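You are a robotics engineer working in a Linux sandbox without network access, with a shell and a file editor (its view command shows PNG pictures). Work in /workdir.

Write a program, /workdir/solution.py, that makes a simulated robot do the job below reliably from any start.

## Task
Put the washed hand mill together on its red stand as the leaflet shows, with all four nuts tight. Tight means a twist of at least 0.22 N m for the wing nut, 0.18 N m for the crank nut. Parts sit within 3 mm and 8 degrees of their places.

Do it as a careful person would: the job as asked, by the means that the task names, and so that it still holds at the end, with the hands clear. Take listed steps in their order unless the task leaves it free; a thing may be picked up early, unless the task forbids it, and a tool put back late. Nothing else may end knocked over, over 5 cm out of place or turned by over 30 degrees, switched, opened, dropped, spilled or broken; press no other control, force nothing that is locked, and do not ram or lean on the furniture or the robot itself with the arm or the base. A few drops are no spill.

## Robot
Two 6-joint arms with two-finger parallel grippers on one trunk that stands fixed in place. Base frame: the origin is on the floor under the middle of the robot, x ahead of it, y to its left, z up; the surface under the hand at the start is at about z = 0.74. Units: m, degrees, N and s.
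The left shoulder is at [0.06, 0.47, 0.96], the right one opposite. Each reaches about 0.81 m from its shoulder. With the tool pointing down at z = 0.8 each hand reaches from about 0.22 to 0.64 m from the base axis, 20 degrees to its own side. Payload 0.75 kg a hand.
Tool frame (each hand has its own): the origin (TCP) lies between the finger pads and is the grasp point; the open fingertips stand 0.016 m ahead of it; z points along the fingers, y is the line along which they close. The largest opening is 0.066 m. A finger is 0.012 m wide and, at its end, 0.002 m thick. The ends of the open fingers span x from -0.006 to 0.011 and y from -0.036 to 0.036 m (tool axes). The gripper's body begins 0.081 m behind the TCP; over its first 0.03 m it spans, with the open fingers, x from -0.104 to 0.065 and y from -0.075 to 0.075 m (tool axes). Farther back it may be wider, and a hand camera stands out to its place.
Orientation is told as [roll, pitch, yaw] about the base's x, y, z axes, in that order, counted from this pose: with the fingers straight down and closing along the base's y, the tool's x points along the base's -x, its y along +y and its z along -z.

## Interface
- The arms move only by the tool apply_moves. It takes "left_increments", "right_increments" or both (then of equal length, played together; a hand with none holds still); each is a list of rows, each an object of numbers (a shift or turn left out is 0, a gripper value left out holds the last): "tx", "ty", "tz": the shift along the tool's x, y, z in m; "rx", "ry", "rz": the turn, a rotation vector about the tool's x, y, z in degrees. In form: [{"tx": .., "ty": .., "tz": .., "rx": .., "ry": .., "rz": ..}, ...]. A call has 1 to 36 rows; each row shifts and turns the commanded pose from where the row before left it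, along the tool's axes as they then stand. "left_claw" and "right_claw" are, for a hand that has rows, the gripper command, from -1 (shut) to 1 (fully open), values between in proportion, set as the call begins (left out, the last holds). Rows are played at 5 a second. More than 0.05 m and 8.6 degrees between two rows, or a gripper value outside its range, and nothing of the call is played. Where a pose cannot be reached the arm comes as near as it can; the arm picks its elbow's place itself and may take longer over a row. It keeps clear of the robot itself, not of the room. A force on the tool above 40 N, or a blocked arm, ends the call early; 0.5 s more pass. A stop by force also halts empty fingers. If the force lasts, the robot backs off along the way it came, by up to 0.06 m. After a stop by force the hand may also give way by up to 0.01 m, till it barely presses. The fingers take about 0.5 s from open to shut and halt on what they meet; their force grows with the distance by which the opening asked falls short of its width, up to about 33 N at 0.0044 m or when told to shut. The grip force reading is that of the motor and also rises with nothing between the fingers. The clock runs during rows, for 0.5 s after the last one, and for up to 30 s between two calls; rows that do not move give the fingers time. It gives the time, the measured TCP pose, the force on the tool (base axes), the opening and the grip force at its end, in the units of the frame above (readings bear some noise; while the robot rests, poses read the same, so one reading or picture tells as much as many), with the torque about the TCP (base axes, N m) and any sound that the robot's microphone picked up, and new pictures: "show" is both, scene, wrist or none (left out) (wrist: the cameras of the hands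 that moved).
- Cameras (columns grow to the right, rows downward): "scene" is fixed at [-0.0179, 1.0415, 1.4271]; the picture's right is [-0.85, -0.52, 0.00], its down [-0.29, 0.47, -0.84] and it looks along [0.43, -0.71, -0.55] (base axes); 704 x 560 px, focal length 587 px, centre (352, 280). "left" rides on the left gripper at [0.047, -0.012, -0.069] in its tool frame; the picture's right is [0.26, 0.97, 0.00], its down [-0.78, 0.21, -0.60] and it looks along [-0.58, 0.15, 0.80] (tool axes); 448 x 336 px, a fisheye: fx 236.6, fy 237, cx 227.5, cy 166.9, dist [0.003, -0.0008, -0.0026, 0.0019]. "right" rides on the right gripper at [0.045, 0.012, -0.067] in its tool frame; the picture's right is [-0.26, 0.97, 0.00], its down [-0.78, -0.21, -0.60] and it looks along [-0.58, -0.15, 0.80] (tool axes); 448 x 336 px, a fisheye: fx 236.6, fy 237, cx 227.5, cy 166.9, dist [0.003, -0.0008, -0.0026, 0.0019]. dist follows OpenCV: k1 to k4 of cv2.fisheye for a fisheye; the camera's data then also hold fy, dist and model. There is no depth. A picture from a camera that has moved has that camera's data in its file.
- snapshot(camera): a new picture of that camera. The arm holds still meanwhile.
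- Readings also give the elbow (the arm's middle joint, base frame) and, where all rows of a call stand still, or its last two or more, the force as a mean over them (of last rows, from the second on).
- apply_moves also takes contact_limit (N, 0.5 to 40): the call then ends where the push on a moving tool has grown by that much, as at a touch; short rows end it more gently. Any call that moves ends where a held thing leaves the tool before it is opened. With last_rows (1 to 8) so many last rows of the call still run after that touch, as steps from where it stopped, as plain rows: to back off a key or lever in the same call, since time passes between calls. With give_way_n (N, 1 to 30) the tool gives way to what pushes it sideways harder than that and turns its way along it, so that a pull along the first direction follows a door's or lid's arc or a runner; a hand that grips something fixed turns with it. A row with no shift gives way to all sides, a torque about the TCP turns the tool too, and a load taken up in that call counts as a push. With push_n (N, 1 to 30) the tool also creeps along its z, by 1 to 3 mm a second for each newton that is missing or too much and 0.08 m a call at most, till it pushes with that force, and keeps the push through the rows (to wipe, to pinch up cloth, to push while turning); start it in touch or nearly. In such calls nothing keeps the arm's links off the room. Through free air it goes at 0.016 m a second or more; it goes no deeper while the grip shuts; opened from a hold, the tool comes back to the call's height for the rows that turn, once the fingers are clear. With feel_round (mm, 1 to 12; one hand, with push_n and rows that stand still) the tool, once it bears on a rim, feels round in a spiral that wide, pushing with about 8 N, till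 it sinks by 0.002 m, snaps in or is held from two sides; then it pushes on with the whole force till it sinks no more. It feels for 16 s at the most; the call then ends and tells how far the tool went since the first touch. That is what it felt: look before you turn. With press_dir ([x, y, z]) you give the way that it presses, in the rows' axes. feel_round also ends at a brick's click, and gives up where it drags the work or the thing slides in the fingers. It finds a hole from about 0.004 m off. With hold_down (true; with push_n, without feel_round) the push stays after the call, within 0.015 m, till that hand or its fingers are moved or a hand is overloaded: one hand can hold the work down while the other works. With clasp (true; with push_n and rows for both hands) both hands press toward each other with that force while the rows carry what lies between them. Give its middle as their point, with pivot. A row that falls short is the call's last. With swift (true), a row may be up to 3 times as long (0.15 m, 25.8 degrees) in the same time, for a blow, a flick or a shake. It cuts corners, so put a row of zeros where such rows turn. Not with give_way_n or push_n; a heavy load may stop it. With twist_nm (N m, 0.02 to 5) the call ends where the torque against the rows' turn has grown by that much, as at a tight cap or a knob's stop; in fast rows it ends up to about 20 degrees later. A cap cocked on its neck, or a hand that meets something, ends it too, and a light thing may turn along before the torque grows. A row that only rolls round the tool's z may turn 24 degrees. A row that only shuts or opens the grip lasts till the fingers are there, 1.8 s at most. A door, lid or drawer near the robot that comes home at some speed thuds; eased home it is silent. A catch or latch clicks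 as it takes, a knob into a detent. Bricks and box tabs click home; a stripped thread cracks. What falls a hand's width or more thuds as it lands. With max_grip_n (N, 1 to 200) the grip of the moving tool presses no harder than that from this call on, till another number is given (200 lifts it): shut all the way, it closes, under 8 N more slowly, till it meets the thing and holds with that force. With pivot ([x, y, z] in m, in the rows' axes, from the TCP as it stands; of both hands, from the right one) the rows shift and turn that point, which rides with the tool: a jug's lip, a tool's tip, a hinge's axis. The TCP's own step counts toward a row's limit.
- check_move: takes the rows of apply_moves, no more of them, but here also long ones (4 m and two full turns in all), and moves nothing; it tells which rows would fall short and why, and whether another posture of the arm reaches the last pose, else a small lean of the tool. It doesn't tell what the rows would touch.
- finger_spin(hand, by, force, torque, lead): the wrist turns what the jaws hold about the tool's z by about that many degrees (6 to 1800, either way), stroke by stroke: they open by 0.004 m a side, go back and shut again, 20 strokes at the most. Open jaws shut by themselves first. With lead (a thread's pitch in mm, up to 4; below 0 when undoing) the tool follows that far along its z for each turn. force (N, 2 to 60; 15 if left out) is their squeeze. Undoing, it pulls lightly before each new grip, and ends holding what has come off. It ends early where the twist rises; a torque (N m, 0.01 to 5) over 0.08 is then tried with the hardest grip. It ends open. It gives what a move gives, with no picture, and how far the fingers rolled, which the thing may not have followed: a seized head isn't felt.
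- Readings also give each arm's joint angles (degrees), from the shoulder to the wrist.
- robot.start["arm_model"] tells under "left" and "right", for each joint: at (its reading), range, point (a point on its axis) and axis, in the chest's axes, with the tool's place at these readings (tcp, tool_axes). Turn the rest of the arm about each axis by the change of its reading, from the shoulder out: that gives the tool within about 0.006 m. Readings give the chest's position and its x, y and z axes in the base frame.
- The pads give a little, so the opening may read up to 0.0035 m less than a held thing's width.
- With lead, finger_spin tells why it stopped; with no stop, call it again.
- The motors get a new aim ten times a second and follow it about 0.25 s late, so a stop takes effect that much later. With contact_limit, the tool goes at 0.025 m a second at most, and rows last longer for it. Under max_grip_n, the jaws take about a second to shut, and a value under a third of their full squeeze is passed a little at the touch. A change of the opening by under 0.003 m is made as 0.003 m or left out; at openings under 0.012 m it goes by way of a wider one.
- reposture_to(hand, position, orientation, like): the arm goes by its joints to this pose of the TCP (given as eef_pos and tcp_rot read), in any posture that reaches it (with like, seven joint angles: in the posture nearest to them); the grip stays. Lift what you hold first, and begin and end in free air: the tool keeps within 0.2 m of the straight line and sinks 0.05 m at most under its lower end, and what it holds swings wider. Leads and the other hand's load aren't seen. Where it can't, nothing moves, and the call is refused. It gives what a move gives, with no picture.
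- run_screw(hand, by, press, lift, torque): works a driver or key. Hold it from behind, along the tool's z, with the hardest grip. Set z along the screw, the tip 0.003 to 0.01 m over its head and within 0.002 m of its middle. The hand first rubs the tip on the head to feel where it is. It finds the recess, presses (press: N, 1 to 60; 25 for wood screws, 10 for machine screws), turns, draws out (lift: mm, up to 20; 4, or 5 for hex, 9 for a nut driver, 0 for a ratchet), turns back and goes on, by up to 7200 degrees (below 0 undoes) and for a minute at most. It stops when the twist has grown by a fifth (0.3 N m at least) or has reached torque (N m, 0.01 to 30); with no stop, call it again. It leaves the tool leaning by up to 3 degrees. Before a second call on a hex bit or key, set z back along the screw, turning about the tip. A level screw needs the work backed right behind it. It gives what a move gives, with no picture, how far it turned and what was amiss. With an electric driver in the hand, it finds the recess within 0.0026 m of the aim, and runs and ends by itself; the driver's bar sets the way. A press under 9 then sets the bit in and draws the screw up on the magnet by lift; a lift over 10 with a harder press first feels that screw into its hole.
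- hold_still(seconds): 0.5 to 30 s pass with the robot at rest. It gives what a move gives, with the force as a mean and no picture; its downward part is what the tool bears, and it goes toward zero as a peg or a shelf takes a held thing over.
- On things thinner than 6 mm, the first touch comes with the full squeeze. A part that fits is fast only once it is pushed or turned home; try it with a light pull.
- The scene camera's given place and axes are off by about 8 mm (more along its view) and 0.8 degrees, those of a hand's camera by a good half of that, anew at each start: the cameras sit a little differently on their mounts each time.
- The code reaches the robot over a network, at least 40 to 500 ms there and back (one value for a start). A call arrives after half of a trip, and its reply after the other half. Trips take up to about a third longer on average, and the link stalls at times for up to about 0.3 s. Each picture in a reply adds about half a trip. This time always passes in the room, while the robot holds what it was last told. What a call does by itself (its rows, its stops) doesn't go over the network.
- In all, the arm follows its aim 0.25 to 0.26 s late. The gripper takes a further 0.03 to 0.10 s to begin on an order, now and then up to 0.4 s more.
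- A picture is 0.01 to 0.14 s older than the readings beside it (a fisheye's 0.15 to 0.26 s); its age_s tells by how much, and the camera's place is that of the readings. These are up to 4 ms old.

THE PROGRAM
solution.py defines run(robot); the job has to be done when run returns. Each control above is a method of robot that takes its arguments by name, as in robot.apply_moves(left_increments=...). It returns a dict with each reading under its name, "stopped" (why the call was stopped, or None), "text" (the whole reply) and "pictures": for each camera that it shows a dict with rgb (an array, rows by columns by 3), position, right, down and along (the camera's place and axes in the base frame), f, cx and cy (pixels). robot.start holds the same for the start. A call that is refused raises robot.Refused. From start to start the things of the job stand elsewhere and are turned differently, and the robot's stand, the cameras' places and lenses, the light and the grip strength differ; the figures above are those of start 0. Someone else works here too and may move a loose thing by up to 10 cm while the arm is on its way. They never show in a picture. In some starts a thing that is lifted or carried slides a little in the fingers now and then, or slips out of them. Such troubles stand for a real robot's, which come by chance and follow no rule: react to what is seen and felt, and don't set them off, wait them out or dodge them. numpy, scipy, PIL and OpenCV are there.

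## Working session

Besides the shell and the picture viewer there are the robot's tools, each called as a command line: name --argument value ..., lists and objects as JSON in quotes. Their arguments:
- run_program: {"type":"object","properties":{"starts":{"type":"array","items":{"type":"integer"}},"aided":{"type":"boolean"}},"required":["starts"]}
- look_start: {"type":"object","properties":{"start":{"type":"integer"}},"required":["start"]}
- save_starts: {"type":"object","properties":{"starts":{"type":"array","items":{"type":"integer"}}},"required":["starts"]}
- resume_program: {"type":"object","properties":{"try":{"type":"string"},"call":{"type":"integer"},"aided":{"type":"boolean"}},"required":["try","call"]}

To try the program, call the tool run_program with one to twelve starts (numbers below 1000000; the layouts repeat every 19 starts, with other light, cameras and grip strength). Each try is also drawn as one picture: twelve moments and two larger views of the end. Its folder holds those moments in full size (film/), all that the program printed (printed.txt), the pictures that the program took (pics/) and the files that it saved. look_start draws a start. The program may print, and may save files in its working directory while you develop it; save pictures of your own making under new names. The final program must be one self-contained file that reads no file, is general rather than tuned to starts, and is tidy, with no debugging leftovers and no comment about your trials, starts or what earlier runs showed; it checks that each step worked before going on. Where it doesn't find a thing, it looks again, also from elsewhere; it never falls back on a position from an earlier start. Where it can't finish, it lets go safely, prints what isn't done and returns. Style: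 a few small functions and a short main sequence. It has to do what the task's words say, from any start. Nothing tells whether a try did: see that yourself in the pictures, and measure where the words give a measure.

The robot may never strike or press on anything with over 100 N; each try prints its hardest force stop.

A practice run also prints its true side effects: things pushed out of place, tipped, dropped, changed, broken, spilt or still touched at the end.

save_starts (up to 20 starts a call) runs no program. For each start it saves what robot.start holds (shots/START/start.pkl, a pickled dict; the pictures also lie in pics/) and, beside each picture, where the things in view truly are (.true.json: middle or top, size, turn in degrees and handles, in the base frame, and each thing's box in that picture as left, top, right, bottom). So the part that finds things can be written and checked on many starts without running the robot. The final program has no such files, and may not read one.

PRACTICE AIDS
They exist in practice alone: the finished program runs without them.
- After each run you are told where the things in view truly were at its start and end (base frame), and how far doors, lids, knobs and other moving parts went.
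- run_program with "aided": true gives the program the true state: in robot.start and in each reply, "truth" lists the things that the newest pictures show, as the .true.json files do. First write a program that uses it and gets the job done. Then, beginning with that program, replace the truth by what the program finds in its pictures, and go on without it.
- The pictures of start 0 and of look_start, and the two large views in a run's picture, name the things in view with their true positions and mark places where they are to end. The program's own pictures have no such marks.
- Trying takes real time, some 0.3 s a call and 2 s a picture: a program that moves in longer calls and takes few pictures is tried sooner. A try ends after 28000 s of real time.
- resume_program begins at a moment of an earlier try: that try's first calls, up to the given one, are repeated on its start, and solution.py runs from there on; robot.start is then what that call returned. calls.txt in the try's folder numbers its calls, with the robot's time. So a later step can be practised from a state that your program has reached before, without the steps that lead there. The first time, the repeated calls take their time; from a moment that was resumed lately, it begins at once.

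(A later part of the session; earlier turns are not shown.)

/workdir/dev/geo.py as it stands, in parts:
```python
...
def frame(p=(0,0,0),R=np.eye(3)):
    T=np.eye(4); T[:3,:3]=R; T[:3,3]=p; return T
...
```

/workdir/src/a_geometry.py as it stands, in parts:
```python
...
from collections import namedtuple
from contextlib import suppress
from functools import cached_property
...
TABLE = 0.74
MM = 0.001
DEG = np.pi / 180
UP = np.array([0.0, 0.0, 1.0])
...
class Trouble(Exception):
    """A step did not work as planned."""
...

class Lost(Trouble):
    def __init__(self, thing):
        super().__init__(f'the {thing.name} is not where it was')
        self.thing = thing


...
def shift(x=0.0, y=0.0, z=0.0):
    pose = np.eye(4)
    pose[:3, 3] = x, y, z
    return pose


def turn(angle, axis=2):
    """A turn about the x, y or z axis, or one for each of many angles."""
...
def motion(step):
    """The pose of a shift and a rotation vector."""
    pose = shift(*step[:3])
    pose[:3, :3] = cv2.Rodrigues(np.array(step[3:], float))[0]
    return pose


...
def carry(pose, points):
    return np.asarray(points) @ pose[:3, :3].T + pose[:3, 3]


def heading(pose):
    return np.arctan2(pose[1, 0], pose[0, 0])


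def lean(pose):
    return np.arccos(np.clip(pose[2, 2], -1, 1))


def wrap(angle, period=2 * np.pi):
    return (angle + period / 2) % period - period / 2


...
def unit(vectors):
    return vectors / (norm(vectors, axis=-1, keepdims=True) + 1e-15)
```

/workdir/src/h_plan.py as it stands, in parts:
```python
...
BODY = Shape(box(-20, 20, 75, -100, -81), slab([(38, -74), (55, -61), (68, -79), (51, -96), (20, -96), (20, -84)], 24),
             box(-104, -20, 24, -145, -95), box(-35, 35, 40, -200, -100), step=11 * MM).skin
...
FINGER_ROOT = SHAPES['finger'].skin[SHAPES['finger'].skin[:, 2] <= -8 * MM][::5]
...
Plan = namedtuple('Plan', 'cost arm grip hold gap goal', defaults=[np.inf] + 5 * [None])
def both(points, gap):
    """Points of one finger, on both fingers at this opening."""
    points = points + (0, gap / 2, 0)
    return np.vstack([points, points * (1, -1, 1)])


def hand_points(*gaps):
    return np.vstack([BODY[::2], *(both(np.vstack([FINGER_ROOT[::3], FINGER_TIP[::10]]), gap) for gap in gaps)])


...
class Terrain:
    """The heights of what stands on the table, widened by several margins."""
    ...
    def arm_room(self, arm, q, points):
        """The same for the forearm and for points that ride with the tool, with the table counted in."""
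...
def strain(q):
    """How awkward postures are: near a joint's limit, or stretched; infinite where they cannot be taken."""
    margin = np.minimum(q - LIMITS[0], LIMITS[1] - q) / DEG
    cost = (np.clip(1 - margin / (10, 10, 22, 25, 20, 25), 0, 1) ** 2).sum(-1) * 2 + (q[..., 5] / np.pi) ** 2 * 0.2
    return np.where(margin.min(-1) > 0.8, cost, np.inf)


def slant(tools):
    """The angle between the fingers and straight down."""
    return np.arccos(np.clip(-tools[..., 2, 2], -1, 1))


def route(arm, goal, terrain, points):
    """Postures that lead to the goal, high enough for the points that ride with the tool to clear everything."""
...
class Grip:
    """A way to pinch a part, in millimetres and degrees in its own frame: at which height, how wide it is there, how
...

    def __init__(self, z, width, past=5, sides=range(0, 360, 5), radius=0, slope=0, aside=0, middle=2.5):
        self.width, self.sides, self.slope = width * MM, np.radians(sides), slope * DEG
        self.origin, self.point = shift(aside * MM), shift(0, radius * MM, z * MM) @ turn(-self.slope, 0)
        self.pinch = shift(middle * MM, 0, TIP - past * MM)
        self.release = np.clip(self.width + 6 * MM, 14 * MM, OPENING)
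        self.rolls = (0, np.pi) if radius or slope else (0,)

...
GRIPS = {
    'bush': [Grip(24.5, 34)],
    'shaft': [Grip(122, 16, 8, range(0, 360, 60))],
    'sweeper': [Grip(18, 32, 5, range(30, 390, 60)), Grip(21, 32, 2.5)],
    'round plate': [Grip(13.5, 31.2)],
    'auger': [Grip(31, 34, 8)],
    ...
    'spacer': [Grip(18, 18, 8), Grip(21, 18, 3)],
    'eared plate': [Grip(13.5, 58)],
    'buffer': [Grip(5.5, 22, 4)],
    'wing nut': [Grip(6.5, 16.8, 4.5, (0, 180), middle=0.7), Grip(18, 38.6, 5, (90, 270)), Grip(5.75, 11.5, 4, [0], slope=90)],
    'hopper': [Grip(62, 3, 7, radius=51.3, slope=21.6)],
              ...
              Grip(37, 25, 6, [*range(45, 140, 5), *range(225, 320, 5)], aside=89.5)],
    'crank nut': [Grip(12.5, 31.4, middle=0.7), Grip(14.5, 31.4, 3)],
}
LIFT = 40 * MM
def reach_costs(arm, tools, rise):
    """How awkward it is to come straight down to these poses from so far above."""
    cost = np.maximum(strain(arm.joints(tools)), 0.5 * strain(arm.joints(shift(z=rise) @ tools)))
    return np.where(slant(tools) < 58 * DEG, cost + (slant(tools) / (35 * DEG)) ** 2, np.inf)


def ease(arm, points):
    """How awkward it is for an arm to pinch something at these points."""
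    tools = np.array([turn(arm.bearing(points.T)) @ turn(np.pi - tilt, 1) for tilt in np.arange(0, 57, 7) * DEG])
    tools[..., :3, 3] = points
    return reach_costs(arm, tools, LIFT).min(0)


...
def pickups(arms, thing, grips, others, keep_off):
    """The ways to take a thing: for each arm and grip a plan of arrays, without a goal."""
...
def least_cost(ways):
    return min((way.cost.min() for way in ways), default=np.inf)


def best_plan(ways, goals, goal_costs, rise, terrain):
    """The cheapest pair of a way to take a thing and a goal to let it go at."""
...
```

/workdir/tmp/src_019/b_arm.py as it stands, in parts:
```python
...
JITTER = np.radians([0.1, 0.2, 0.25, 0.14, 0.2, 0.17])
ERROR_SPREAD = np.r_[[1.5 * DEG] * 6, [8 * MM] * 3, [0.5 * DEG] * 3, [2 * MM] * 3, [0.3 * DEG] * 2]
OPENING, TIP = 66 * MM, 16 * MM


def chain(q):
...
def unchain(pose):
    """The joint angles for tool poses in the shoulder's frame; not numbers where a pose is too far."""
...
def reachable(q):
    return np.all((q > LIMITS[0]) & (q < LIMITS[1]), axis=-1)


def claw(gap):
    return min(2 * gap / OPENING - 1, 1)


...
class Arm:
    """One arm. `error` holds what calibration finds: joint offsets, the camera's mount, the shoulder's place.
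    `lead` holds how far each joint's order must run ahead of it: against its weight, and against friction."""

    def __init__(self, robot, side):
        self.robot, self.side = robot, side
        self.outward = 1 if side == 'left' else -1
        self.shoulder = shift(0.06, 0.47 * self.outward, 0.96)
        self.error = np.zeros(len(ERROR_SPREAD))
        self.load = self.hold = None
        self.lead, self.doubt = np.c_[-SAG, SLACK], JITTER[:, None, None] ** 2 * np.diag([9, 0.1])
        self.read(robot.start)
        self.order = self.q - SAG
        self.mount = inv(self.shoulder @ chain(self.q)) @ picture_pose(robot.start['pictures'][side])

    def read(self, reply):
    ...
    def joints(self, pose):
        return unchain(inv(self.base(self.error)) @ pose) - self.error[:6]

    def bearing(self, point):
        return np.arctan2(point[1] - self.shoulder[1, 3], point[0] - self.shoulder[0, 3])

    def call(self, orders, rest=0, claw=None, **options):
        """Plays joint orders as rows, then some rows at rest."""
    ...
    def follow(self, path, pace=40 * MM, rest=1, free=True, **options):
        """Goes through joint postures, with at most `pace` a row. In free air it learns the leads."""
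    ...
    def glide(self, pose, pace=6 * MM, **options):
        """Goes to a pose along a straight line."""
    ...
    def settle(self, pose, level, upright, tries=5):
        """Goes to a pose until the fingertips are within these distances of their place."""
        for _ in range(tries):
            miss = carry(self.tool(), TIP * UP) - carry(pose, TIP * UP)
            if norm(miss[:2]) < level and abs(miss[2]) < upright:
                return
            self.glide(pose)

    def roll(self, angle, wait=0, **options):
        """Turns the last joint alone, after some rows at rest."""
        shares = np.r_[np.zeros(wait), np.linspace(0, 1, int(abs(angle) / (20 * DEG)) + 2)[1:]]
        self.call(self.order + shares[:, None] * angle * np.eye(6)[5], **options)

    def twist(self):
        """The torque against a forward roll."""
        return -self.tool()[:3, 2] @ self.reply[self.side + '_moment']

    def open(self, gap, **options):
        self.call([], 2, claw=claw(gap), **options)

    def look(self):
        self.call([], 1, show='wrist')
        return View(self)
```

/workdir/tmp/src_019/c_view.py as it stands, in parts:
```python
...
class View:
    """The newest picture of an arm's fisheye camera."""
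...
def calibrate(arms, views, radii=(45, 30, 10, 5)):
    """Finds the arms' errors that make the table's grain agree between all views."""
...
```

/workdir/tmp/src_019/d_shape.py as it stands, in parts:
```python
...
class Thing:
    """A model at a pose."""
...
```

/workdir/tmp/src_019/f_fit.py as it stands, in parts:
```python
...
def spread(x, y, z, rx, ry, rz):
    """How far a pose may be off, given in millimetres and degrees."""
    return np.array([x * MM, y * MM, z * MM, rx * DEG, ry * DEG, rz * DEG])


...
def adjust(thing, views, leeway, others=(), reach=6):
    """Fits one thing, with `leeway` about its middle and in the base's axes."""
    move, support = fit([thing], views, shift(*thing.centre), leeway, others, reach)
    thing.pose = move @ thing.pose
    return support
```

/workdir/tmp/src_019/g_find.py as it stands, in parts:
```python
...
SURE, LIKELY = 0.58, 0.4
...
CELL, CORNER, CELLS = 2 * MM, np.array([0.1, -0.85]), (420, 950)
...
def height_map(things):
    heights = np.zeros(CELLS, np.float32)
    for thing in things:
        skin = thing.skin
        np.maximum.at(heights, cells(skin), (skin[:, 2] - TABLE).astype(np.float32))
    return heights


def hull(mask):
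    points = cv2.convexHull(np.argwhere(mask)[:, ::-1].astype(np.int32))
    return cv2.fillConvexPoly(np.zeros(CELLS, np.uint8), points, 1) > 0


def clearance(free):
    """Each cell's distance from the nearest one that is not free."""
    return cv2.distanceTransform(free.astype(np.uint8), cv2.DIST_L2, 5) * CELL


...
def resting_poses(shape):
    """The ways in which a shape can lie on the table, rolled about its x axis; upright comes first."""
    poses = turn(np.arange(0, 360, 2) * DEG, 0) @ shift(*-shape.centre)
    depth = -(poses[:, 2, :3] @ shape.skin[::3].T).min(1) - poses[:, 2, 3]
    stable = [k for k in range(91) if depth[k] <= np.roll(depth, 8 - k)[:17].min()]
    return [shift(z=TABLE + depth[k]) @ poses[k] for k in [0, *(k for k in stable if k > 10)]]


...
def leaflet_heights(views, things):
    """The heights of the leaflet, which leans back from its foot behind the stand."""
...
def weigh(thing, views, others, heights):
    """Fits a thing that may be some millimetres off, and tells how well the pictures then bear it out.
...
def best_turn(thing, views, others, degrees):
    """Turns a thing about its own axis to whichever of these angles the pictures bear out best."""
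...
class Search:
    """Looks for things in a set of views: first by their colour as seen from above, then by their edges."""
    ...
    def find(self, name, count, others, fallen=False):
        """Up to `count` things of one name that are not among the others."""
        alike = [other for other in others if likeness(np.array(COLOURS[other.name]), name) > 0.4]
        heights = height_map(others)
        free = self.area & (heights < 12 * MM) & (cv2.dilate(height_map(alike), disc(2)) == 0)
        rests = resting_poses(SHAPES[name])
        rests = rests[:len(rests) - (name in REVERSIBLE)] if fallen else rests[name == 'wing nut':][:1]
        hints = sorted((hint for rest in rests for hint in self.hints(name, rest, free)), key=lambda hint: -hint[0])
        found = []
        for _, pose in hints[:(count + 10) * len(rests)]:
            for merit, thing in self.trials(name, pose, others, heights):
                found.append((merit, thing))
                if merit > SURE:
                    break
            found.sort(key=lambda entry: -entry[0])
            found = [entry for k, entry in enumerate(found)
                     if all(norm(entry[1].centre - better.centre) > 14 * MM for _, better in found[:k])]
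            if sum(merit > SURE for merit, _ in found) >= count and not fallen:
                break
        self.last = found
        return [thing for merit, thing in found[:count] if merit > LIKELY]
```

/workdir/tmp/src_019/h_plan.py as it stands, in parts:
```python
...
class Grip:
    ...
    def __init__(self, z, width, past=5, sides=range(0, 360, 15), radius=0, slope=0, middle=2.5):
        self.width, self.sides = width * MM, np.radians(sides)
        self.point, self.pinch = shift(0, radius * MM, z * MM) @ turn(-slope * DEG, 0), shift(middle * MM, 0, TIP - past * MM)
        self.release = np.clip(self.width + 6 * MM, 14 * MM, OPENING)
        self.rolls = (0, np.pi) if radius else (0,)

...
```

```bash
cd /workdir; python3 - <<'E'
p='src/a_geometry.py'; s=open(p).read()
s=s.replace('''class Lost(Trouble):
    def __init__(self, thing):
        super().__init__(f'the {thing.name} is not where it was')
        self.thing = thing
''','''class Missing(Exception):
    """Something that the job needs cannot be found."""
''')
open(p,'w').write(s)
p='src/b_arm.py'; s=open(p).read()
s=s.replace("ERROR_SPREAD =","STIFFNESS = np.array([43, 265, 227, 78, 37, 10.4])\nERROR_SPREAD =")
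s=s.replace("self.load = self.hold = None\n","self.load = self.grip = self.hold = self.source = self.wood = None\n")
s=s.replace('''    `lead` holds how far each joint's order must run ahead of it: against its weight, and against friction."""''','''    `lead` holds how far each joint's order must run ahead of it: against its weight, and against friction.
    `load` is the thing in its fingers, taken from `source` with `grip`; `hold` is the tool's pose in the load's frame."""''')
s=s.replace('''    def roll(self, angle, wait=0, **options):
        """Turns the last joint alone, after some rows at rest."""
        shares = np.r_[np.zeros(wait), np.linspace(0, 1, int(abs(angle) / (20 * DEG)) + 2)[1:]]
        self.call(self.order + shares[:, None] * angle * np.eye(6)[5], **options)
''','''    def roll(self, angle, wait=0, pace=20 * DEG, **options):
        """Turns the last joint alone, after some rows at rest."""
        shares = np.r_[np.zeros(wait), np.linspace(0, 1, int(abs(angle) / pace) + 2)[1:]]
        self.call(self.order + shares[:, None] * angle * ROLL, **options)

    @contextmanager
    def pressing(self, force):
        """Lets the soft joints press with a force on what the fingers hold."""
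        levers = (self.tool(self.q + 1e-5 * np.eye(6)) - self.tool())[:, :3, 3] / 1e-5
        offset, shares = levers @ force / STIFFNESS, np.array([[0.3], [0.7], [1.0]])
        self.call(self.order + shares * offset)
        yield
        self.call(self.order - shares * offset)
''')
s=s.replace("OPENING, TIP = 66 * MM, 16 * MM\n","OPENING, TIP = 66 * MM, 16 * MM\nROLL = np.eye(6)[5]\n")
s=s.replace('''    def open(self, gap, **options):
        self.call([], 2, claw=claw(gap), **options)
''','''    def open(self, gap):
        self.call([], 2, claw=claw(gap))

    def shut(self, grip):
        """Shuts the fingers, and tells whether they have met something as wide as the grip."""
        self.call([], 3, claw=-1, max_grip_n=grip.squeeze)
        return max(grip.width - 5 * MM, 0.5 * MM) < self.gap < grip.width + 3 * MM
''')
open(p,'w').write(s)
p='src/a_geometry.py'; s=open(p).read()
s=s.replace("from contextlib import suppress","from contextlib import contextmanager, suppress"); open(p,'w').write(s)
p='src/h_plan.py'; s=open(p).read()
s=s.replace("aside=0, middle=2.5):\n        self.width, self.sides, self.slope = width * MM, np.radians(sides), slope * DEG\n","aside=0, middle=2.5, squeeze=200):\n        self.width, self.sides, self.squeeze = width * MM, np.radians(sides), squeeze\n").replace("turn(-self.slope, 0)","turn(-slope * DEG, 0)")
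s=s.replace("'buffer': [Grip(5.5, 22, 4)]","'buffer': [Grip(5.5, 22, 4, squeeze=8)]")
open(p,'w').write(s)
p='src/g_find.py'; s=open(p).read()
s=s.replace("        self.last = found\n","")
s=s.replace('''        """Up to `count` things of one name that are not among the others."""''','''        """Up to `count` things of one name that are not among the others, with their merits."""''')
s=s.replace("        return [thing for merit, thing in found[:count] if merit > LIKELY]","        return [(merit, thing) for merit, thing in found[:count] if merit > LIKELY]")
open(p,'w').write(s)
E
cat > src/i_bench.py <<'E'


# ---------------------------------------------------------------- looking, taking and putting down

SEARCH_ORDER = ('hopper', 'eared plate', 'round plate', 'guard', 'crank', 'sweeper', 'crank nut', 'block', 'bush',
                'spacer', 'buffer', 'auger', 'wing nut')
COUNTS = {'spacer': 3, 'buffer': 3, 'wing nut': 3}
SLIPS = [spread(x, 0, z, 0, tilt, 0) for x, z in ((0, 0), (0, 3), (0, 6), (0, -3), (3, 0), (-3, 0)) for tilt in (0, 9, -9)]
IN_FINGERS = spread(0.5, 0.3, 0.3, 1, 2, 1)


def posture(arm, bearing, reach, height, out=0, side=0, roll=0):
    """Joint angles for a hand held over the table; degrees count toward the arm's own side."""
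    return unchain(turn(bearing * DEG * arm.outward) @ shift(reach, 0, height - arm.shoulder[2, 3])
                   @ turn(side * DEG * arm.outward, 0) @ turn(np.pi - out * DEG, 1) @ turn(roll * DEG * arm.outward))


def parking(arm):
    return posture(arm, 30, 0.3, 1.05)


def riding_points(arm, *gaps):
    """Points on the hand, at these openings or its present one, and on what it holds."""
    points = hand_points(*gaps or [arm.gap])
    if arm.load:
        skin = arm.load.shape.skin
        points = np.vstack([points, carry(inv(arm.hold), skin[::len(skin) // 700])])
    return points


class Bench:
    """The two arms and all that is known about the table. `mill` lists the stand and what is already on it,
    `keep_off` holds the heights of obstacles that have no model, and `ground` marks what is surely table."""

    def __init__(self, robot):
        self.arms = [Arm(robot, 'right'), Arm(robot, 'left')]
        self.things, self.mill, self.ground = [], [], None
        self.keep_off = np.zeros(CELLS, np.float32)

    def others(self, *things):
        return [other for other in self.things if other not in things]

    def near(self, thing):
        return [other for other in self.others(thing)
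                if norm(other.centre - thing.centre) < other.shape.radius + thing.shape.radius + 0.1]

    def terrain(self, *without):
        return Terrain(self.others(*without), self.keep_off)

    def above(self, arm, pose, least, points, room=4 * MM):
        """The lowest pose, at least so far straight over this one, that leaves room for the riding points."""
        poses = np.array([shift(z=rise) @ pose for rise in np.arange(0, 0.24, 3 * MM)])
        poses = poses[:max(np.cumprod(reachable(arm.joints(poses))).sum(), 1)]
        clear = self.terrain(arm.load).arm_room(arm, np.nan_to_num(arm.joints(poses)), points) > room
        clear[:int(least / (3 * MM))], clear[-1] = False, True
        return poses[clear.argmax()]

    def withdraw(self, arm, least):
        """Lifts a hand straight up until it is free to move on."""
        points = riding_points(arm) if arm.load else riding_points(arm, arm.gap, OPENING)
        arm.glide(self.above(arm, arm.tool(), least, points, 7 * MM), 6 * MM if arm.load else 10 * MM)

    def move(self, arm, q, gap=None, **options):
        """Takes an arm, and what it holds, over everything to a posture. An empty hand sets its opening."""
        path = route(arm, q, self.terrain(arm.load), riding_points(arm, gap or arm.gap))
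        arm.follow(path, 25 * MM if arm.load else 40 * MM, claw=gap and claw(gap), **{'rest': 2, **options})

    def travel(self, arm, pose, gap=None, **options):
        """The same to a pose of the tool, once the other arm is out of the way."""
        for other in self.arms:
            if other is not arm and abs(other.q - parking(other)).max() > 6 * DEG:
                self.move(other, parking(other))
        self.move(arm, arm.joints(pose), gap, **options)

    def view_from(self, arm, pose):
        self.travel(arm, pose, OPENING, rest=3, show='wrist')
        return View(arm)

    def peek(self, point, radius, count):
        """Takes pictures of a place from several sides."""
        arm = min(self.arms, key=lambda arm: norm(arm.shoulder[:3, 3] - point))
        poses = np.array([shift(*point) @ turn(side) @ turn(np.pi - tilt, 1) @ turn(roll - side) @ shift(-8 * MM, 0, -away)
                          for away in 50 * MM + np.array([1.2, 2, 3, 4.5]) * np.clip(radius, 20 * MM, 60 * MM)
                          for side in arm.bearing(point) + np.arange(-90, 181, 45) * DEG
                          for tilt in np.array([4, 18, 32, 46, 58]) * DEG for roll in np.arange(0, 360, 45) * DEG])
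        costs = strain(arm.joints(poses)) + slant(poses) ** 2 + 8 * norm(poses[:, :3, 3] - point, axis=1)
        poses, costs = poses[np.isfinite(costs)], costs[np.isfinite(costs)]
        if not len(poses):
            return []
        costs[self.terrain().arm_room(arm, arm.joints(poses), hand_points(0, OPENING / 2, OPENING)[::2]) < 15 * MM] = np.inf
        sights, views = unit((poses @ arm.mount)[:, :3, 3] - point), []
        for _ in range(count + 3):
            if len(views) == count or not np.isfinite(costs).any():
                break
            k = np.argmin(costs + 0.15 * abs(arm.joints(poses) - arm.q).max(1))
            with suppress(Blocked):
                views.append(self.view_from(arm, poses[k]))
            costs = costs + 4 * np.clip(1 - norm(sights - sights[k], axis=1) / 0.7, 0, 1)
        return views

    def survey(self):
        """Takes pictures of the whole table."""
        views = []
        for arm, bearings in zip(self.arms, ((8, -10, -27, -44, -61), (35, 12, -11, -34, -57))):
            for stop in ([(a, 0.33, 0.97, -12, 0, 0) for a in bearings] + [(a, 0.53, 0.98, 12, 0, 155) for a in bearings[::-1]]
                         + [(a - 12, 0.42, 0.98, 8, 15, 80) for a in bearings[:3]]
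                         + [(bearings[3], 0.5, 0.98, 20, 10, 60), (bearings[4] + 8, 0.5, 0.98, 20, -10, -60)]
                         + [(a + 8, 0.38, 1.02, 0, -18, -90) for a in bearings[3:0:-1]]):
                with suppress(Blocked):
                    views.append(self.view_from(arm, arm.tool(posture(arm, *stop))))
        return views

    def area(self):
        return (X > 0.22) & (X < 0.8) & (clearance(self.keep_off == 0) > 16 * MM)

    def explore(self):
        """Calibrates the arms, then finds the stand, the leaflet and the parts."""
        for _ in range(3):
            views = self.survey()
            calibrate(self.arms, views)
            search = Search(views, self.area())
            self.mill = [stand for _, stand in search.find('stand', 1, [])]
            if self.mill:
                break
        else:
            raise Missing('the stand is nowhere to be seen')
        self.things = list(self.mill)
        for name in SEARCH_ORDER:
            if name == 'crank':
                self.keep_off = leaflet_heights(views, self.things)
                search.area = self.area()
            found = search.find(name, COUNTS.get(name, 1), self.things)
            if name == 'bush' and not (found and found[0][0] > SURE):
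                found = search.find(name, 1, self.things, fallen=True)
            self.things += [thing for _, thing in found]
            self.things += [Thing('shaft', thing.pose @ shift(z=4 * MM)) for _, thing in found if name == 'block']
        self.ground = hull(height_map(self.things))

    def search(self, name, known, spot=None):
        """Finds a thing that is not among the known ones: round a spot if one is given, then all over the table."""
        if spot is not None:
            area = self.area() & (np.hypot(X - spot[0], Y - spot[1]) < 0.15)
            for merit, thing in Search(self.peek(np.r_[spot[:2], TABLE], 0.08, 4), area).find(name, 1, known, fallen=True):
                if merit > SURE - 0.1:
                    return thing
        for _ in range(2):
            for _, thing in Search(self.survey(), self.area()).find(name, 1, known, fallen=True):
                return thing
        raise Missing(f'the {name} is nowhere to be seen')

    def loose(self, name):
        """A part of this name that is not yet on the mill."""
        if not any(thing.name == name for thing in self.others(*self.mill)):
            self.things.append(self.search(name, self.things))
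        return next(thing for thing in self.others(*self.mill) if thing.name == name)

    def measure(self, thing):
        """Fixes the pose of a loose thing from close by, and tells whether it is there."""
        views, others, pose = self.peek(thing.centre, thing.shape.radius, 2), self.near(thing), thing.pose
        if thing.name in ('round plate', 'auger', 'shaft') and lean(thing.pose) < 10 * DEG:
            adjust(thing, views, spread(2, 2, 1, 0.1, 0.1, 5), others)
            best_turn(thing, views, others, range(0, 60, 12))
        if weigh(thing, views, others, height_map(others)) > LIKELY:
            return True
        thing.pose = pose
        return False

    def locate(self, thing):
        """Measures a loose thing, wherever it has got to."""
        if not self.measure(thing):
            thing.pose = self.search(thing.name, self.others(thing), thing.centre).pose
            if not self.measure(thing):
                raise Trouble(f'the {thing.name} cannot be made out')

    def see_load(self, arm, leeway=IN_FINGERS):
        """Looks how the load lies in the fingers; where it fits badly, also as if it had slipped."""
        view, thing, trials = arm.look(), arm.load, []
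        tool = arm.tool(view.q)
        pinch, others = tool @ arm.grip.pinch, self.near(thing)
        for slip in SLIPS:
            thing.pose = pinch @ motion(slip) @ inv(arm.grip.pinch) @ inv(arm.hold)
            move, support = fit([thing], [view], pinch, leeway * (0.3 if arm.grip is GRIPS['wing nut'][0] else 1), others)
            trials.append((0.07 * slip.any() - support, move @ thing.pose))
            if trials[0][0] < -0.5:
                break
        thing.pose = min(trials, key=cheapest)[1]
        arm.hold = inv(thing.pose) @ tool
        return view

    def see_mill(self, views, point, others, leeway=0.5):
        """Corrects the place of the whole mill, as it appears from where these pictures were taken."""
        move, _ = fit(self.mill, views, shift(*point), spread(leeway, leeway, leeway / 5, 0.003, 0.003, 0.05), others, 4)
        for thing in self.mill:
            thing.pose = move @ thing.pose
        return move

    def take(self, thing, plan):
        """Pinches a thing as planned, and lifts it."""
        arm, grip, pose = plan.arm, plan.grip, thing.pose @ plan.hold
        tips, skin = carry(pose, TIP * UP), thing.skin
        rise = skin[norm((skin - tips)[:, :2], axis=1) < 35 * MM, 2].max() - tips[2]
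        self.travel(arm, self.above(arm, pose, rise + 12 * MM, hand_points(plan.gap)), plan.gap)
        move, support = fit([thing], [arm.look()], shift(*thing.centre), spread(1, 1, 0.1, 0.1, 0.1, 1), self.near(thing))
        if support < 0.3:
            raise Trouble(f'the {thing.name} is not where it was')
        thing.pose = move @ thing.pose
        pose = thing.pose @ plan.hold
        arm.settle(shift(z=rise + 5 * MM) @ pose, 1.5 * MM, 3 * MM)
        arm.glide(shift(z=1.5 * MM) @ pose)
        arm.settle(pose, 1.4 * MM, 1.1 * MM)
        if not arm.shut(grip):
            raise Trouble(f'the fingers have missed the {thing.name}')
        centring = carry(inv(arm.tool()) @ pose, grip.pinch[:3, 3])[1] * arm.tool()[:3, 1] * (1, 1, 0)
        arm.load, arm.grip, arm.source = thing, grip, thing.pose
        arm.hold = inv(shift(*-centring) @ thing.pose) @ arm.tool()
        self.see_load(arm, spread(1, 0.5, 0.3, 1, 0.5, 3))
        self.withdraw(arm, 30 * MM)
        self.see_load(arm)

    def let_go(self, arm, rest, rise):
        """Opens the hand, counts on the load to come to rest at a pose, and leaves it."""
        arm.open(arm.grip.release)
        arm.load.pose, arm.load = rest, None
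        self.withdraw(arm, rise)

    def set_down(self, arm, goal, rest):
        """Carries the load to a goal, and lets it go there."""
        self.travel(arm, self.above(arm, goal @ arm.hold, 25 * MM, riding_points(arm)))
        self.see_load(arm, IN_FINGERS * (1, 1, 1, 1, 2, 1))
        arm.glide(shift(z=4 * MM) @ goal @ arm.hold)
        arm.glide(shift(z=-1.5 * MM) @ goal @ arm.hold, free=False)
        self.let_go(arm, rest, 30 * MM)

    def recover(self):
        """Frees the hands after a trouble. What they still hold goes back to where it came from."""
        for arm in self.arms:
            if arm.load and not arm.shut(arm.grip):
                arm.load.pose, arm.load = arm.tool() @ inv(arm.hold), None
            if abs(arm.q - parking(arm)).max() > 6 * DEG:
                if not arm.load:
                    arm.open(arm.gap + 12 * MM)
                with suppress(Trouble):
                    self.withdraw(arm, 20 * MM)
            if arm.load:
                self.set_down(arm, arm.source, arm.source)

    def park(self):
        for arm in self.arms:
            self.move(arm, parking(arm))
E
cat > src/j_mill.py <<'E'


# ---------------------------------------------------------------- the steps of the leaflet

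ANY_TURN, SIXTHS = range(0, 360, 15), range(0, 360, 60)
CRANK_HEADING = -90 * DEG


class Step:
    """A part's place. Heights are those of its underside over the stand's, in millimetres: at its seat, at the
    narrow gates on its way down, clear of everything, and how far it may be left to slide down by itself.
    A nut also has the torque that it needs."""

    def __init__(self, name, seat, gates, clear, host='stand', turns=ANY_TURN, post=None, slide=0, torque=0):
        self.name, self.host, self.turns, self.post, self.slide, self.torque = name, host, turns, post, slide, torque
        self.seat, self.gates, self.clear = seat * MM, np.array(gates) * MM, clear * MM

    def axis(self, mill, height):
        """The upright frame on the part's way down at this height."""
        stand, host = mill[0].pose, named(mill, self.host).pose
        point = carry(host, (stand[2, 3] + height - host[2, 3]) * UP)
        if self.post is not None:
            point = carry(stand @ turn(self.post * DEG), (POST * MM, 0, height))
        return shift(*point) @ turn(heading(host if self.host == 'shaft' else stand))

    def offset(self, mill, thing):
        """How far a thing is beside the axis, and over the seat."""
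        miss = thing.pose[:3, 3] - self.axis(mill, self.seat)[:3, 3]
        return norm(miss[:2]), miss[2]

    def goals(self, mill):
        """The poses in which the part may be let go, and their costs."""
        seat, slides = self.axis(mill, self.seat), range(0, self.slide + 1, 4 if self.slide > 6 else 2)
        return (np.array([shift(z=slide * MM) @ seat @ turn(angle * DEG) for angle in self.turns for slide in slides]),
                np.array([slide / 15 for _ in self.turns for slide in slides]))


POSTS = (0, 120, 240)
STEPS = [
    Step('bush', 32, [50], 50, slide=6),
    Step('shaft', 34, [60], 60, 'bush', range(30, 390, 60)),
    Step('sweeper', 52, [186, 162], 186, 'shaft', SIXTHS, slide=48),
    Step('round plate', 75, [197, 173], 197, 'shaft', SIXTHS, slide=32),
    Step('auger', 93, [197, 173], 197, 'shaft', SIXTHS, slide=8),
    Step('guard', 44, [], 197, turns=[0], slide=20),
    *(Step('spacer', 60, [114], 114, post=post, slide=8) for post in POSTS),
    Step('eared plate', 86, [114], 197, turns=POSTS, slide=16),
    *(Step('buffer', 93, [114], 114, post=post, slide=4) for post in POSTS),
    *(Step('wing nut', 102, [114], 114, post=post, torque=0.22) for post in POSTS),
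    Step('hopper', 93, [105], 197, 'eared plate', slide=4),
    Step('crank', 173, [197, 185], 197, 'shaft', SIXTHS),
    Step('crank nut', 186.5, [197], 197, 'shaft', torque=0.18),
]


def named(things, name):
    return next(thing for thing in things if thing.name == name)


# ---------------------------------------------------------------- bringing parts within easy reach

EASY = 3.5


def ways_to_take(bench, thing, grips):
    return pickups(bench.arms, thing, grips, bench.others(thing), bench.keep_off)


def direct_plan(bench, step, thing):
    ways = ways_to_take(bench, thing, GRIPS[thing.name][:1])
    return best_plan(ways, *step.goals(bench.mill), step.clear - step.seat + 10 * MM, bench.terrain(thing))


def stances(thing):
    """Poses over the origin in which to let go of a thing, each with the pose in which it then comes to rest:
    as it lies now, or a quarter turn nearer to upright, which may fall a little short."""
    for rest in resting_poses(thing.shape)[thing.name == 'shaft':]:
        righting = lean(thing.pose) - lean(rest)
        if -20 * DEG < righting < 120 * DEG:
            for tilt in np.array([0, 12, 24] if righting > 45 * DEG else [0]) * DEG:
                pose = shift(*rest[:3, 3]) @ turn(tilt, 0) @ shift(*-rest[:3, 3]) @ rest
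                yield shift(z=TABLE - carry(pose, thing.shape.skin)[:, 2].min()) @ pose, rest, tilt


def stopovers(bench, step, thing, count=30):
    """Goals on free parts of the table from which a part is easy to take further: poses, rests and costs."""
    room = clearance(np.maximum(height_map(bench.things), bench.keep_off) == 0) - thing.shape.radius
    free = np.argwhere(((room > 8 * MM) & (clearance(bench.ground) > 25 * MM))[::10, ::10]) * 10
    points = np.c_[CORNER + free * CELL, np.full(len(free), TABLE + 20 * MM)]
    ends = np.array([thing.centre, carry(bench.mill[0].pose, (step.seat + 30 * MM) * UP)])
    there, onward = np.min([ease(arm, points) + np.minimum(ease(arm, ends), 9)[:, None] for arm in bench.arms], 0)
    costs = onward + 2 * np.clip(1 - room[tuple(free.T)] / (60 * MM), 0, 1) ** 2
    some = np.argsort(there + costs)[:count]
    places = np.concatenate([shift(*points[k, :2]) @ turn(np.arange(0, 360, 30) * DEG) for k in some])
    halfway = places @ shift(z=TABLE + 10 * MM) @ turn(45 * DEG, 0) @ turn(np.pi, 1)
    righting = np.min([reach_costs(arm, halfway @ turn(roll * DEG), LIFT) for arm in bench.arms for roll in (90, -90)], 0)
    return map(np.concatenate, zip(*[
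        (places @ pose, places @ rest,
         np.repeat(costs[some], 12) + (tilt / (17 * DEG)) ** 2 + (lean(rest) > 30 * DEG) * (4 + righting))
        for pose, rest, tilt in stances(thing)]))


def ferry_plan(bench, step, thing, look_ahead=True):
    """The best move to a stopover, with the cost of the way on from there counted in, and the rest there."""
    ways, terrain = ways_to_take(bench, thing, GRIPS[thing.name]), bench.terrain(thing)
    goals, rests, costs = stopovers(bench, step, thing)
    best, pose = (Plan(), None), thing.pose
    for _ in range(4):
        plan = best_plan(ways, goals, costs, LIFT, terrain)
        if plan.cost >= best[0].cost:
            break
        thing.pose = rest = rests[norm(goals - plan.goal, axis=(1, 2)).argmin()]
        onward = min(direct_plan(bench, step, thing).cost, 20) if look_ahead and lean(rest) < 30 * DEG else 0
        thing.pose = pose
        if plan.cost + onward < best[0].cost:
            best = plan._replace(cost=plan.cost + onward), rest
        if onward < 2:
            break
        alike = np.exp(-norm(goals[:, :3, 3] - plan.goal[:3, 3], axis=1) / 0.05) * (1 + goals[:, :3, 0] @ plan.goal[:3, 0])
        costs = costs + 2 * alike
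    return best


def ferry(bench, thing, plan, rest):
    bench.take(thing, plan)
    bench.set_down(plan.arm, plan.goal, rest)


def make_ready(bench, step, thing):
    """Moves a part about on the table, if need be, until it can be taken to its place; returns that plan."""
    for _ in range(5):
        bench.locate(thing)
        plan = direct_plan(bench, step, thing)
        detour, rest = ferry_plan(bench, step, thing) if plan.cost > EASY else (Plan(), None)
        if plan.cost < detour.cost + 1:
            return plan
        if not np.isfinite(detour.cost):
            break
        ferry(bench, thing, detour, rest)
    raise Trouble(f'the {thing.name} cannot be taken as it lies')


def hemmed_in_later(bench, steps):
    """The parts, with their steps, that are much easier to take now than once the mill has grown."""
    mill, fixed = list(bench.mill), [thing for thing in bench.things if thing.name == 'block']
    for step, after in zip(steps, steps[1:] + [None]):
        if not after or after.name != step.name:
            for thing in [thing for thing in bench.others(*bench.mill) if thing.name == step.name != 'shaft']:
                later = least_cost(pickups(bench.arms, thing, GRIPS[step.name], mill + fixed, bench.keep_off))
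                if later > EASY and least_cost(ways_to_take(bench, thing, GRIPS[step.name])) < later - 1:
                    yield step, thing
        mill.append(Thing(step.name, step.goals(mill)[0][0]))


def fetch_ahead(bench, steps):
    """Brings out the parts that the growing mill would hem in."""
    for step, thing in hemmed_in_later(bench, steps):
        for _ in range(3):
            with bench.attempt():
                bench.locate(thing)
                plan, rest = ferry_plan(bench, step, thing, look_ahead=False)
                if np.isfinite(plan.cost):
                    ferry(bench, thing, plan, rest)
                break


# ---------------------------------------------------------------- putting parts on

PECKS = [(0, 0)] * 3 + [(r * np.cos(2.4 * k), r * np.sin(2.4 * k)) for k, r in enumerate(np.linspace(0.5, 2.2, 15) * MM)]


def look_down(bench, arm, step, height):
    """Corrects the poses of the load and of the mill under it from one picture."""
    view, host = bench.see_load(arm), named(bench.mill, step.host)
    bench.see_mill([view], step.axis(bench.mill, height)[:3, 3], [arm.load])
    if step.host != 'stand':
        move, _ = fit([host], [view], host.pose, spread(0.5, 0.5, 0.01, 0.01, 0.01, 1), bench.others(host), 4)
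        host.pose = move @ host.pose


def enter(bench, arm, step, gate, angle):
    """Dips the load at a gate, each time after a fresh look and later a little to one side, until it sinks in."""
    def lower(depth, offset=(0, 0)):
        arm.glide(shift(*offset) @ step.axis(bench.mill, gate - depth) @ turn(angle) @ arm.hold, 2.5 * MM, free=depth < 0)
        return step.axis(bench.mill, gate)[2, 3] - (arm.tool() @ inv(arm.hold))[2, 3]

    enough = 2.2 * MM if step.torque else 3.5 * MM
    for offset in PECKS:
        lower(-5 * MM)
        look_down(bench, arm, step, gate)
        lower(-2.5 * MM, offset)
        depth = lower(4.5 * MM, offset)
        if depth > enough or depth > 1.2 * MM and lower(7 * MM) > enough:
            return
    raise Trouble(f'the {step.name} does not go into its place')


def turning_range(arm, step, mill, angle):
    """The angles about its stud through which the hand can turn a held nut, in the order that tightens it."""
    angles = angle + np.arange(360, -361, -5) * DEG
    q = arm.joints(step.axis(mill, step.clear + 6 * MM) @ turn(angles) @ arm.hold)
    good = (strain(q) < 3) & (abs(np.diff(q[:, 5], append=9)) < 1)
    good[len(angles) // 2] = True
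    bad = np.flatnonzero(np.r_[True, ~good[1:]])
    return angles[bad[bad < len(angles) // 2].max() + 1:bad[bad > len(angles) // 2].min()]


def put_on(bench, step, thing):
    """Takes a part to its place and lets it go there; a nut gets its first turn."""
    plan = make_ready(bench, step, thing)
    arm, mill = plan.arm, bench.mill
    angle, release = heading(plan.goal) - heading(step.axis(mill, 0)), plan.goal[2, 3] - mill[0].pose[2, 3]
    bench.take(thing, plan)
    angles = turning_range(arm, step, mill, angle) if step.torque else np.array([angle])
    bench.travel(arm, bench.above(arm, step.axis(mill, step.clear) @ turn(angles[0]) @ arm.hold, 12 * MM, riding_points(arm)))
    for gate in step.gates:
        enter(bench, arm, step, gate, angles[0])
    if step.torque:
        arm.follow(arm.joints(step.axis(mill, step.clear - 7 * MM) @ turn(angles) @ arm.hold), free=False)
        bench.let_go(arm, step.axis(mill, step.clear - 4.5 * MM) @ turn(angles[-1]), 25 * MM)
    else:
        arm.glide(step.axis(mill, release) @ turn(angle) @ arm.hold, free=False)
        bench.let_go(arm, step.axis(mill, step.seat) @ turn(angle), max(step.clear - release, 20 * MM) + 10 * MM)


def is_seated(bench, step, thing):
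    """Looks whether a part sits in its place. If it has stuck on its way down, its pose is set to where it is."""
    seat = step.axis(bench.mill, step.seat)
    thing.pose = seat = seat @ turn(heading(thing.pose) - heading(seat))
    views, others, trials = bench.peek(thing.centre, thing.shape.radius, 2), bench.near(thing), []
    seat = bench.see_mill(views, thing.centre, [thing], 1) @ seat
    for rise in np.arange(0, step.clear - step.seat + 4 * MM, 4 * MM):
        thing.pose = shift(z=rise) @ seat
        tilt = 2 if thing.name == 'crank' else 0.3
        trials.append((0.05 * (rise > 0) - adjust(thing, views, spread(1, 1, 1, tilt, tilt, 1), others, 4), thing.pose))
        if trials[0][0] < -0.55:
            break
    doubt, thing.pose = min(trials, key=cheapest)
    return doubt < -0.3 and step.offset(bench.mill, thing)[1] < 2.8 * MM


# ---------------------------------------------------------------- nuts

PITCH, SPIN_GAP = 1.25 * MM, 48 * MM
WRENCH_GRIPS = {'wing nut': Grip(8, 16.8, 3.5), 'crank nut': Grip(12.5, 31.4)}


def wrench_pose(nut, slope):
    """The tool's pose on a nut, with the fingers along an axis of the given slope."""
    grip = WRENCH_GRIPS[nut.name]
    return (shift(*(nut.pose @ grip.point)[:3, 3]) @ slope @ turn(heading(nut.pose)) @ turn(np.pi, 1)
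            @ shift(z=-grip.pinch[2, 3]))


def wrench_posture(bench, step, nut):
    """The arm, and the least slope, with which the hand can roll all round a nut on its stud."""
    terrain = Terrain([thing for thing in bench.others(nut) if thing.name != 'buffer'], bench.keep_off)
    slopes = [(turn(side) @ turn(tilt, 1) @ turn(-side), tilt) for tilt in np.arange(0, 27) * DEG
              for side in np.arange(0, 360 if tilt else 1, 8) * DEG]
    best, seated = (np.inf,), Thing(nut.name, step.axis(bench.mill, step.seat))
    for arm, (slope, tilt) in itertools.product(bench.arms, slopes):
        tool = wrench_pose(seated, slope)
        cost = strain(arm.joints(shift(z=14 * MM) @ tool) * (1 - ROLL)) + tilt / (6 * DEG)
        if cost < best[0]:
            sweep = arm.joints(tool) * (1 - ROLL) + np.arange(-165, 166, 10)[:, None] * DEG * ROLL
            room = terrain.arm_room(arm, sweep, np.vstack([BODY, both(FINGER_ROOT, SPIN_GAP)])).min()
            best = min(best, (cost + 4 * max(1 - room / (4 * MM), 0) + 100 * (room < 1 * MM), arm, slope), key=cheapest)
    if best[0] > 100:
        raise Trouble(f'there is no room to turn the {nut.name}')
    return best[1:]


def wrench_joints(arm, nut, slope, start):
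    """The posture on a nut with the last joint at `start`, or for a wing nut at the next angle that suits its wings."""
    q = arm.joints(wrench_pose(nut, slope))
    q[5] = start + ((q[5] - start) % np.pi if nut.name == 'wing nut' else 0)
    return q


def approach_nut(bench, arm, nut, slope, start):
    pose = arm.tool(wrench_joints(arm, nut, slope, start))
    bench.travel(arm, bench.above(arm, pose, 25 * MM, hand_points(SPIN_GAP)), SPIN_GAP)
    arm.glide(shift(z=3 * MM) @ pose)


def grasp_nut(bench, arm, nut, slope, start):
    """Rolls the open hand back, looks how far the nut has come, and shuts on it."""
    q = wrench_joints(arm, nut, slope, start)
    arm.roll(q[5] - arm.q[5], wait=2, claw=claw(SPIN_GAP))
    view, sway = arm.look(), 0.7 if nut.name == 'crank nut' else 0.02
    nut.pose = bench.see_mill([view], nut.centre, [nut]) @ nut.pose
    if nut.name == 'wing nut':
        best_turn(nut, [view], bench.near(nut), (0, 15, 30))
    adjust(nut, [view], spread(sway, sway, 1.5, 0.01, 0.01, 8 * (nut.name == 'wing nut') + 0.01), bench.near(nut))
    arm.settle(arm.tool(wrench_joints(arm, nut, slope, q[5] - np.pi / 2 * (nut.name == 'wing nut'))), 1.2 * MM, 1.2 * MM)
    if not arm.shut(WRENCH_GRIPS[nut.name]):
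        raise Trouble(f'the fingers have missed the {nut.name}')


def feel_tight(arm, end, torque):
    """Rolls on in small steps, up to an angle of the last joint, and tells whether the nut resists enough."""
    twists = [0.0] * 3
    for _ in range(30):
        if arm.q[5] > end - 3 * DEG:
            break
        arm.roll(min(end - arm.q[5], max(torque + 0.25 - twists[-1], 0.15) * 28 * DEG))
        twists.append(arm.twist())
        if twists[-1] > torque + 0.18 or min(twists[-3:]) > torque + 0.06:
            return True
    return False


def tighten(bench, step, nut):
    """Runs a nut down its thread in long strokes, and tightens it in careful ones. The shaft would turn along with
    the crank nut, so the hand brakes it by leaning it against its bush: gently in the long strokes, firmly in the
    careful ones, which are so short that the push stays on the flat of a finger."""
    arm, slope = wrench_posture(bench, step, nut)
    free_shaft, limit, firm = step.host == 'shaft', np.inf, 9
    inward = -unit((nut.centre - arm.shoulder[:3, 3]) * (1, 1, 0)) * free_shaft
    approach_nut(bench, arm, nut, slope, -160 * DEG)
    for _ in range(30):
        careful = min(step.offset(bench.mill, nut)[1], limit) < 1.2 * MM
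        grasp_nut(bench, arm, nut, slope, -125 * DEG if careful and free_shaft else -160 * DEG)
        start, height = arm.q[5], min(step.offset(bench.mill, nut)[1], limit)
        end = min(start + (70 if careful and free_shaft else 320 if free_shaft else 180) * DEG, 165 * DEG)
        if careful:
            firm = min(firm + 0.7, 15)
            with arm.pressing(firm * inward - 2 * UP):
                tight = feel_tight(arm, end, step.torque)
        else:
            tight, limit = False, 0
            with suppress(Trouble), arm.pressing(4.5 * inward - 3 * UP):
                arm.roll(np.clip((height - 0.8 * MM) / PITCH * 2 * np.pi, 20 * DEG, end - start), pace=14 * DEG, twist_nm=0.2)
                limit = height - 0.5 * PITCH * (arm.q[5] - start) / (2 * np.pi)
        nut.pose = nut.pose @ shift(z=-PITCH * (arm.q[5] - start) / (2 * np.pi)) @ turn(start - arm.q[5])
        if tight:
            arm.open(SPIN_GAP)
            bench.withdraw(arm, 30 * MM)
            if step.offset(bench.mill, nut)[1] > 2.8 * MM:
                raise Trouble(f'the {nut.name} jams above its seat')
            return
    raise Trouble(f'the {nut.name} does not get tight')


def point_crank(bench, step):
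    """Turns the shaft by its tight nut: first to settle it in the middle, then until the crank points as shown."""
    crank, nut, angle = named(bench.mill, 'crank'), named(bench.mill, 'crank nut'), 300 * DEG
    bench.mill.remove(nut)
    arm, slope = wrench_posture(bench, step, nut)
    for _ in range(4):
        approach_nut(bench, arm, nut, slope, -angle / 2)
        grasp_nut(bench, arm, nut, slope, -angle / 2)
        centring = shift(*(bench.mill[0].pose - nut.pose)[:2, 3])
        arm.glide(centring @ arm.tool(), free=False)
        arm.roll(angle, pace=14 * DEG, twist_nm=0.2)
        nut.pose = centring @ nut.pose
        arm.open(SPIN_GAP)
        bench.withdraw(arm, 30 * MM)
        crank.pose = step.axis(bench.mill, crank.pose[2, 3] - bench.mill[0].pose[2, 3])
        best_turn(crank, bench.peek(nut.centre, 0.06, 2), bench.near(crank), range(0, 360, 4))
        angle = wrap(heading(crank.pose) - heading(bench.mill[0].pose) - CRANK_HEADING)
        if abs(angle) < 4 * DEG:
            return
    raise Trouble('the crank does not point as the leaflet shows')


# ---------------------------------------------------------------- the job

def install(bench, step):
    """Gets one part into its place, starting over where something goes wrong."""
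    thing = bench.loose(step.name)
    if step.name == 'crank nut':
        knob_ring = abs(np.hypot(X - bench.mill[0].pose[0, 3], Y - bench.mill[0].pose[1, 3]) - 89.5 * MM) < 14 * MM
        bench.keep_off[knob_ring] = 234 * MM
    for _ in range(6):
        with bench.attempt():
            if not step.torque or step.offset(bench.mill, thing)[0] > 5 * MM:
                put_on(bench, step, thing)
            if step.torque:
                tighten(bench, step, thing)
                return bench.mill.append(thing)
        with bench.attempt():
            if not step.torque and step.offset(bench.mill, thing)[0] < 5 * MM and is_seated(bench, step, thing):
                return bench.mill.append(thing)
    raise Trouble(f'the {step.name} could not be put in its place')


def run(robot):
    bench, steps = Bench(robot), list(STEPS)
    try:
        bench.park()
        bench.explore()
        while steps:
            if steps[0].name in ('bush', 'sweeper'):
                fetch_ahead(bench, steps)
            install(bench, steps[0])
            steps.pop(0)
        point_crank(bench, STEPS[-1])
        print('The mill is put together and its four nuts are tight.')
    except (Trouble, Missing, robot.Refused) as trouble:
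        print(f'Stopped, as {trouble}. Not in place:', ', '.join(step.name for step in steps) or 'nothing')
    with suppress(Trouble, robot.Refused):
        bench.recover()
    with suppress(Trouble, robot.Refused):
        bench.park()
E
python3 - <<'E'
p='/workdir/src/i_bench.py'; s=open(p).read()
s=s.replace('''    def park(self):''','''    @contextmanager
    def attempt(self):
        """Goes on after a trouble, with the hands free."""
        try:
            yield
        except Trouble as trouble:
            print(f'Starting over, as {trouble}.')
            self.recover()

    def park(self):''')
open(p,'w').write(s)
E
```

```text
(no output)
```

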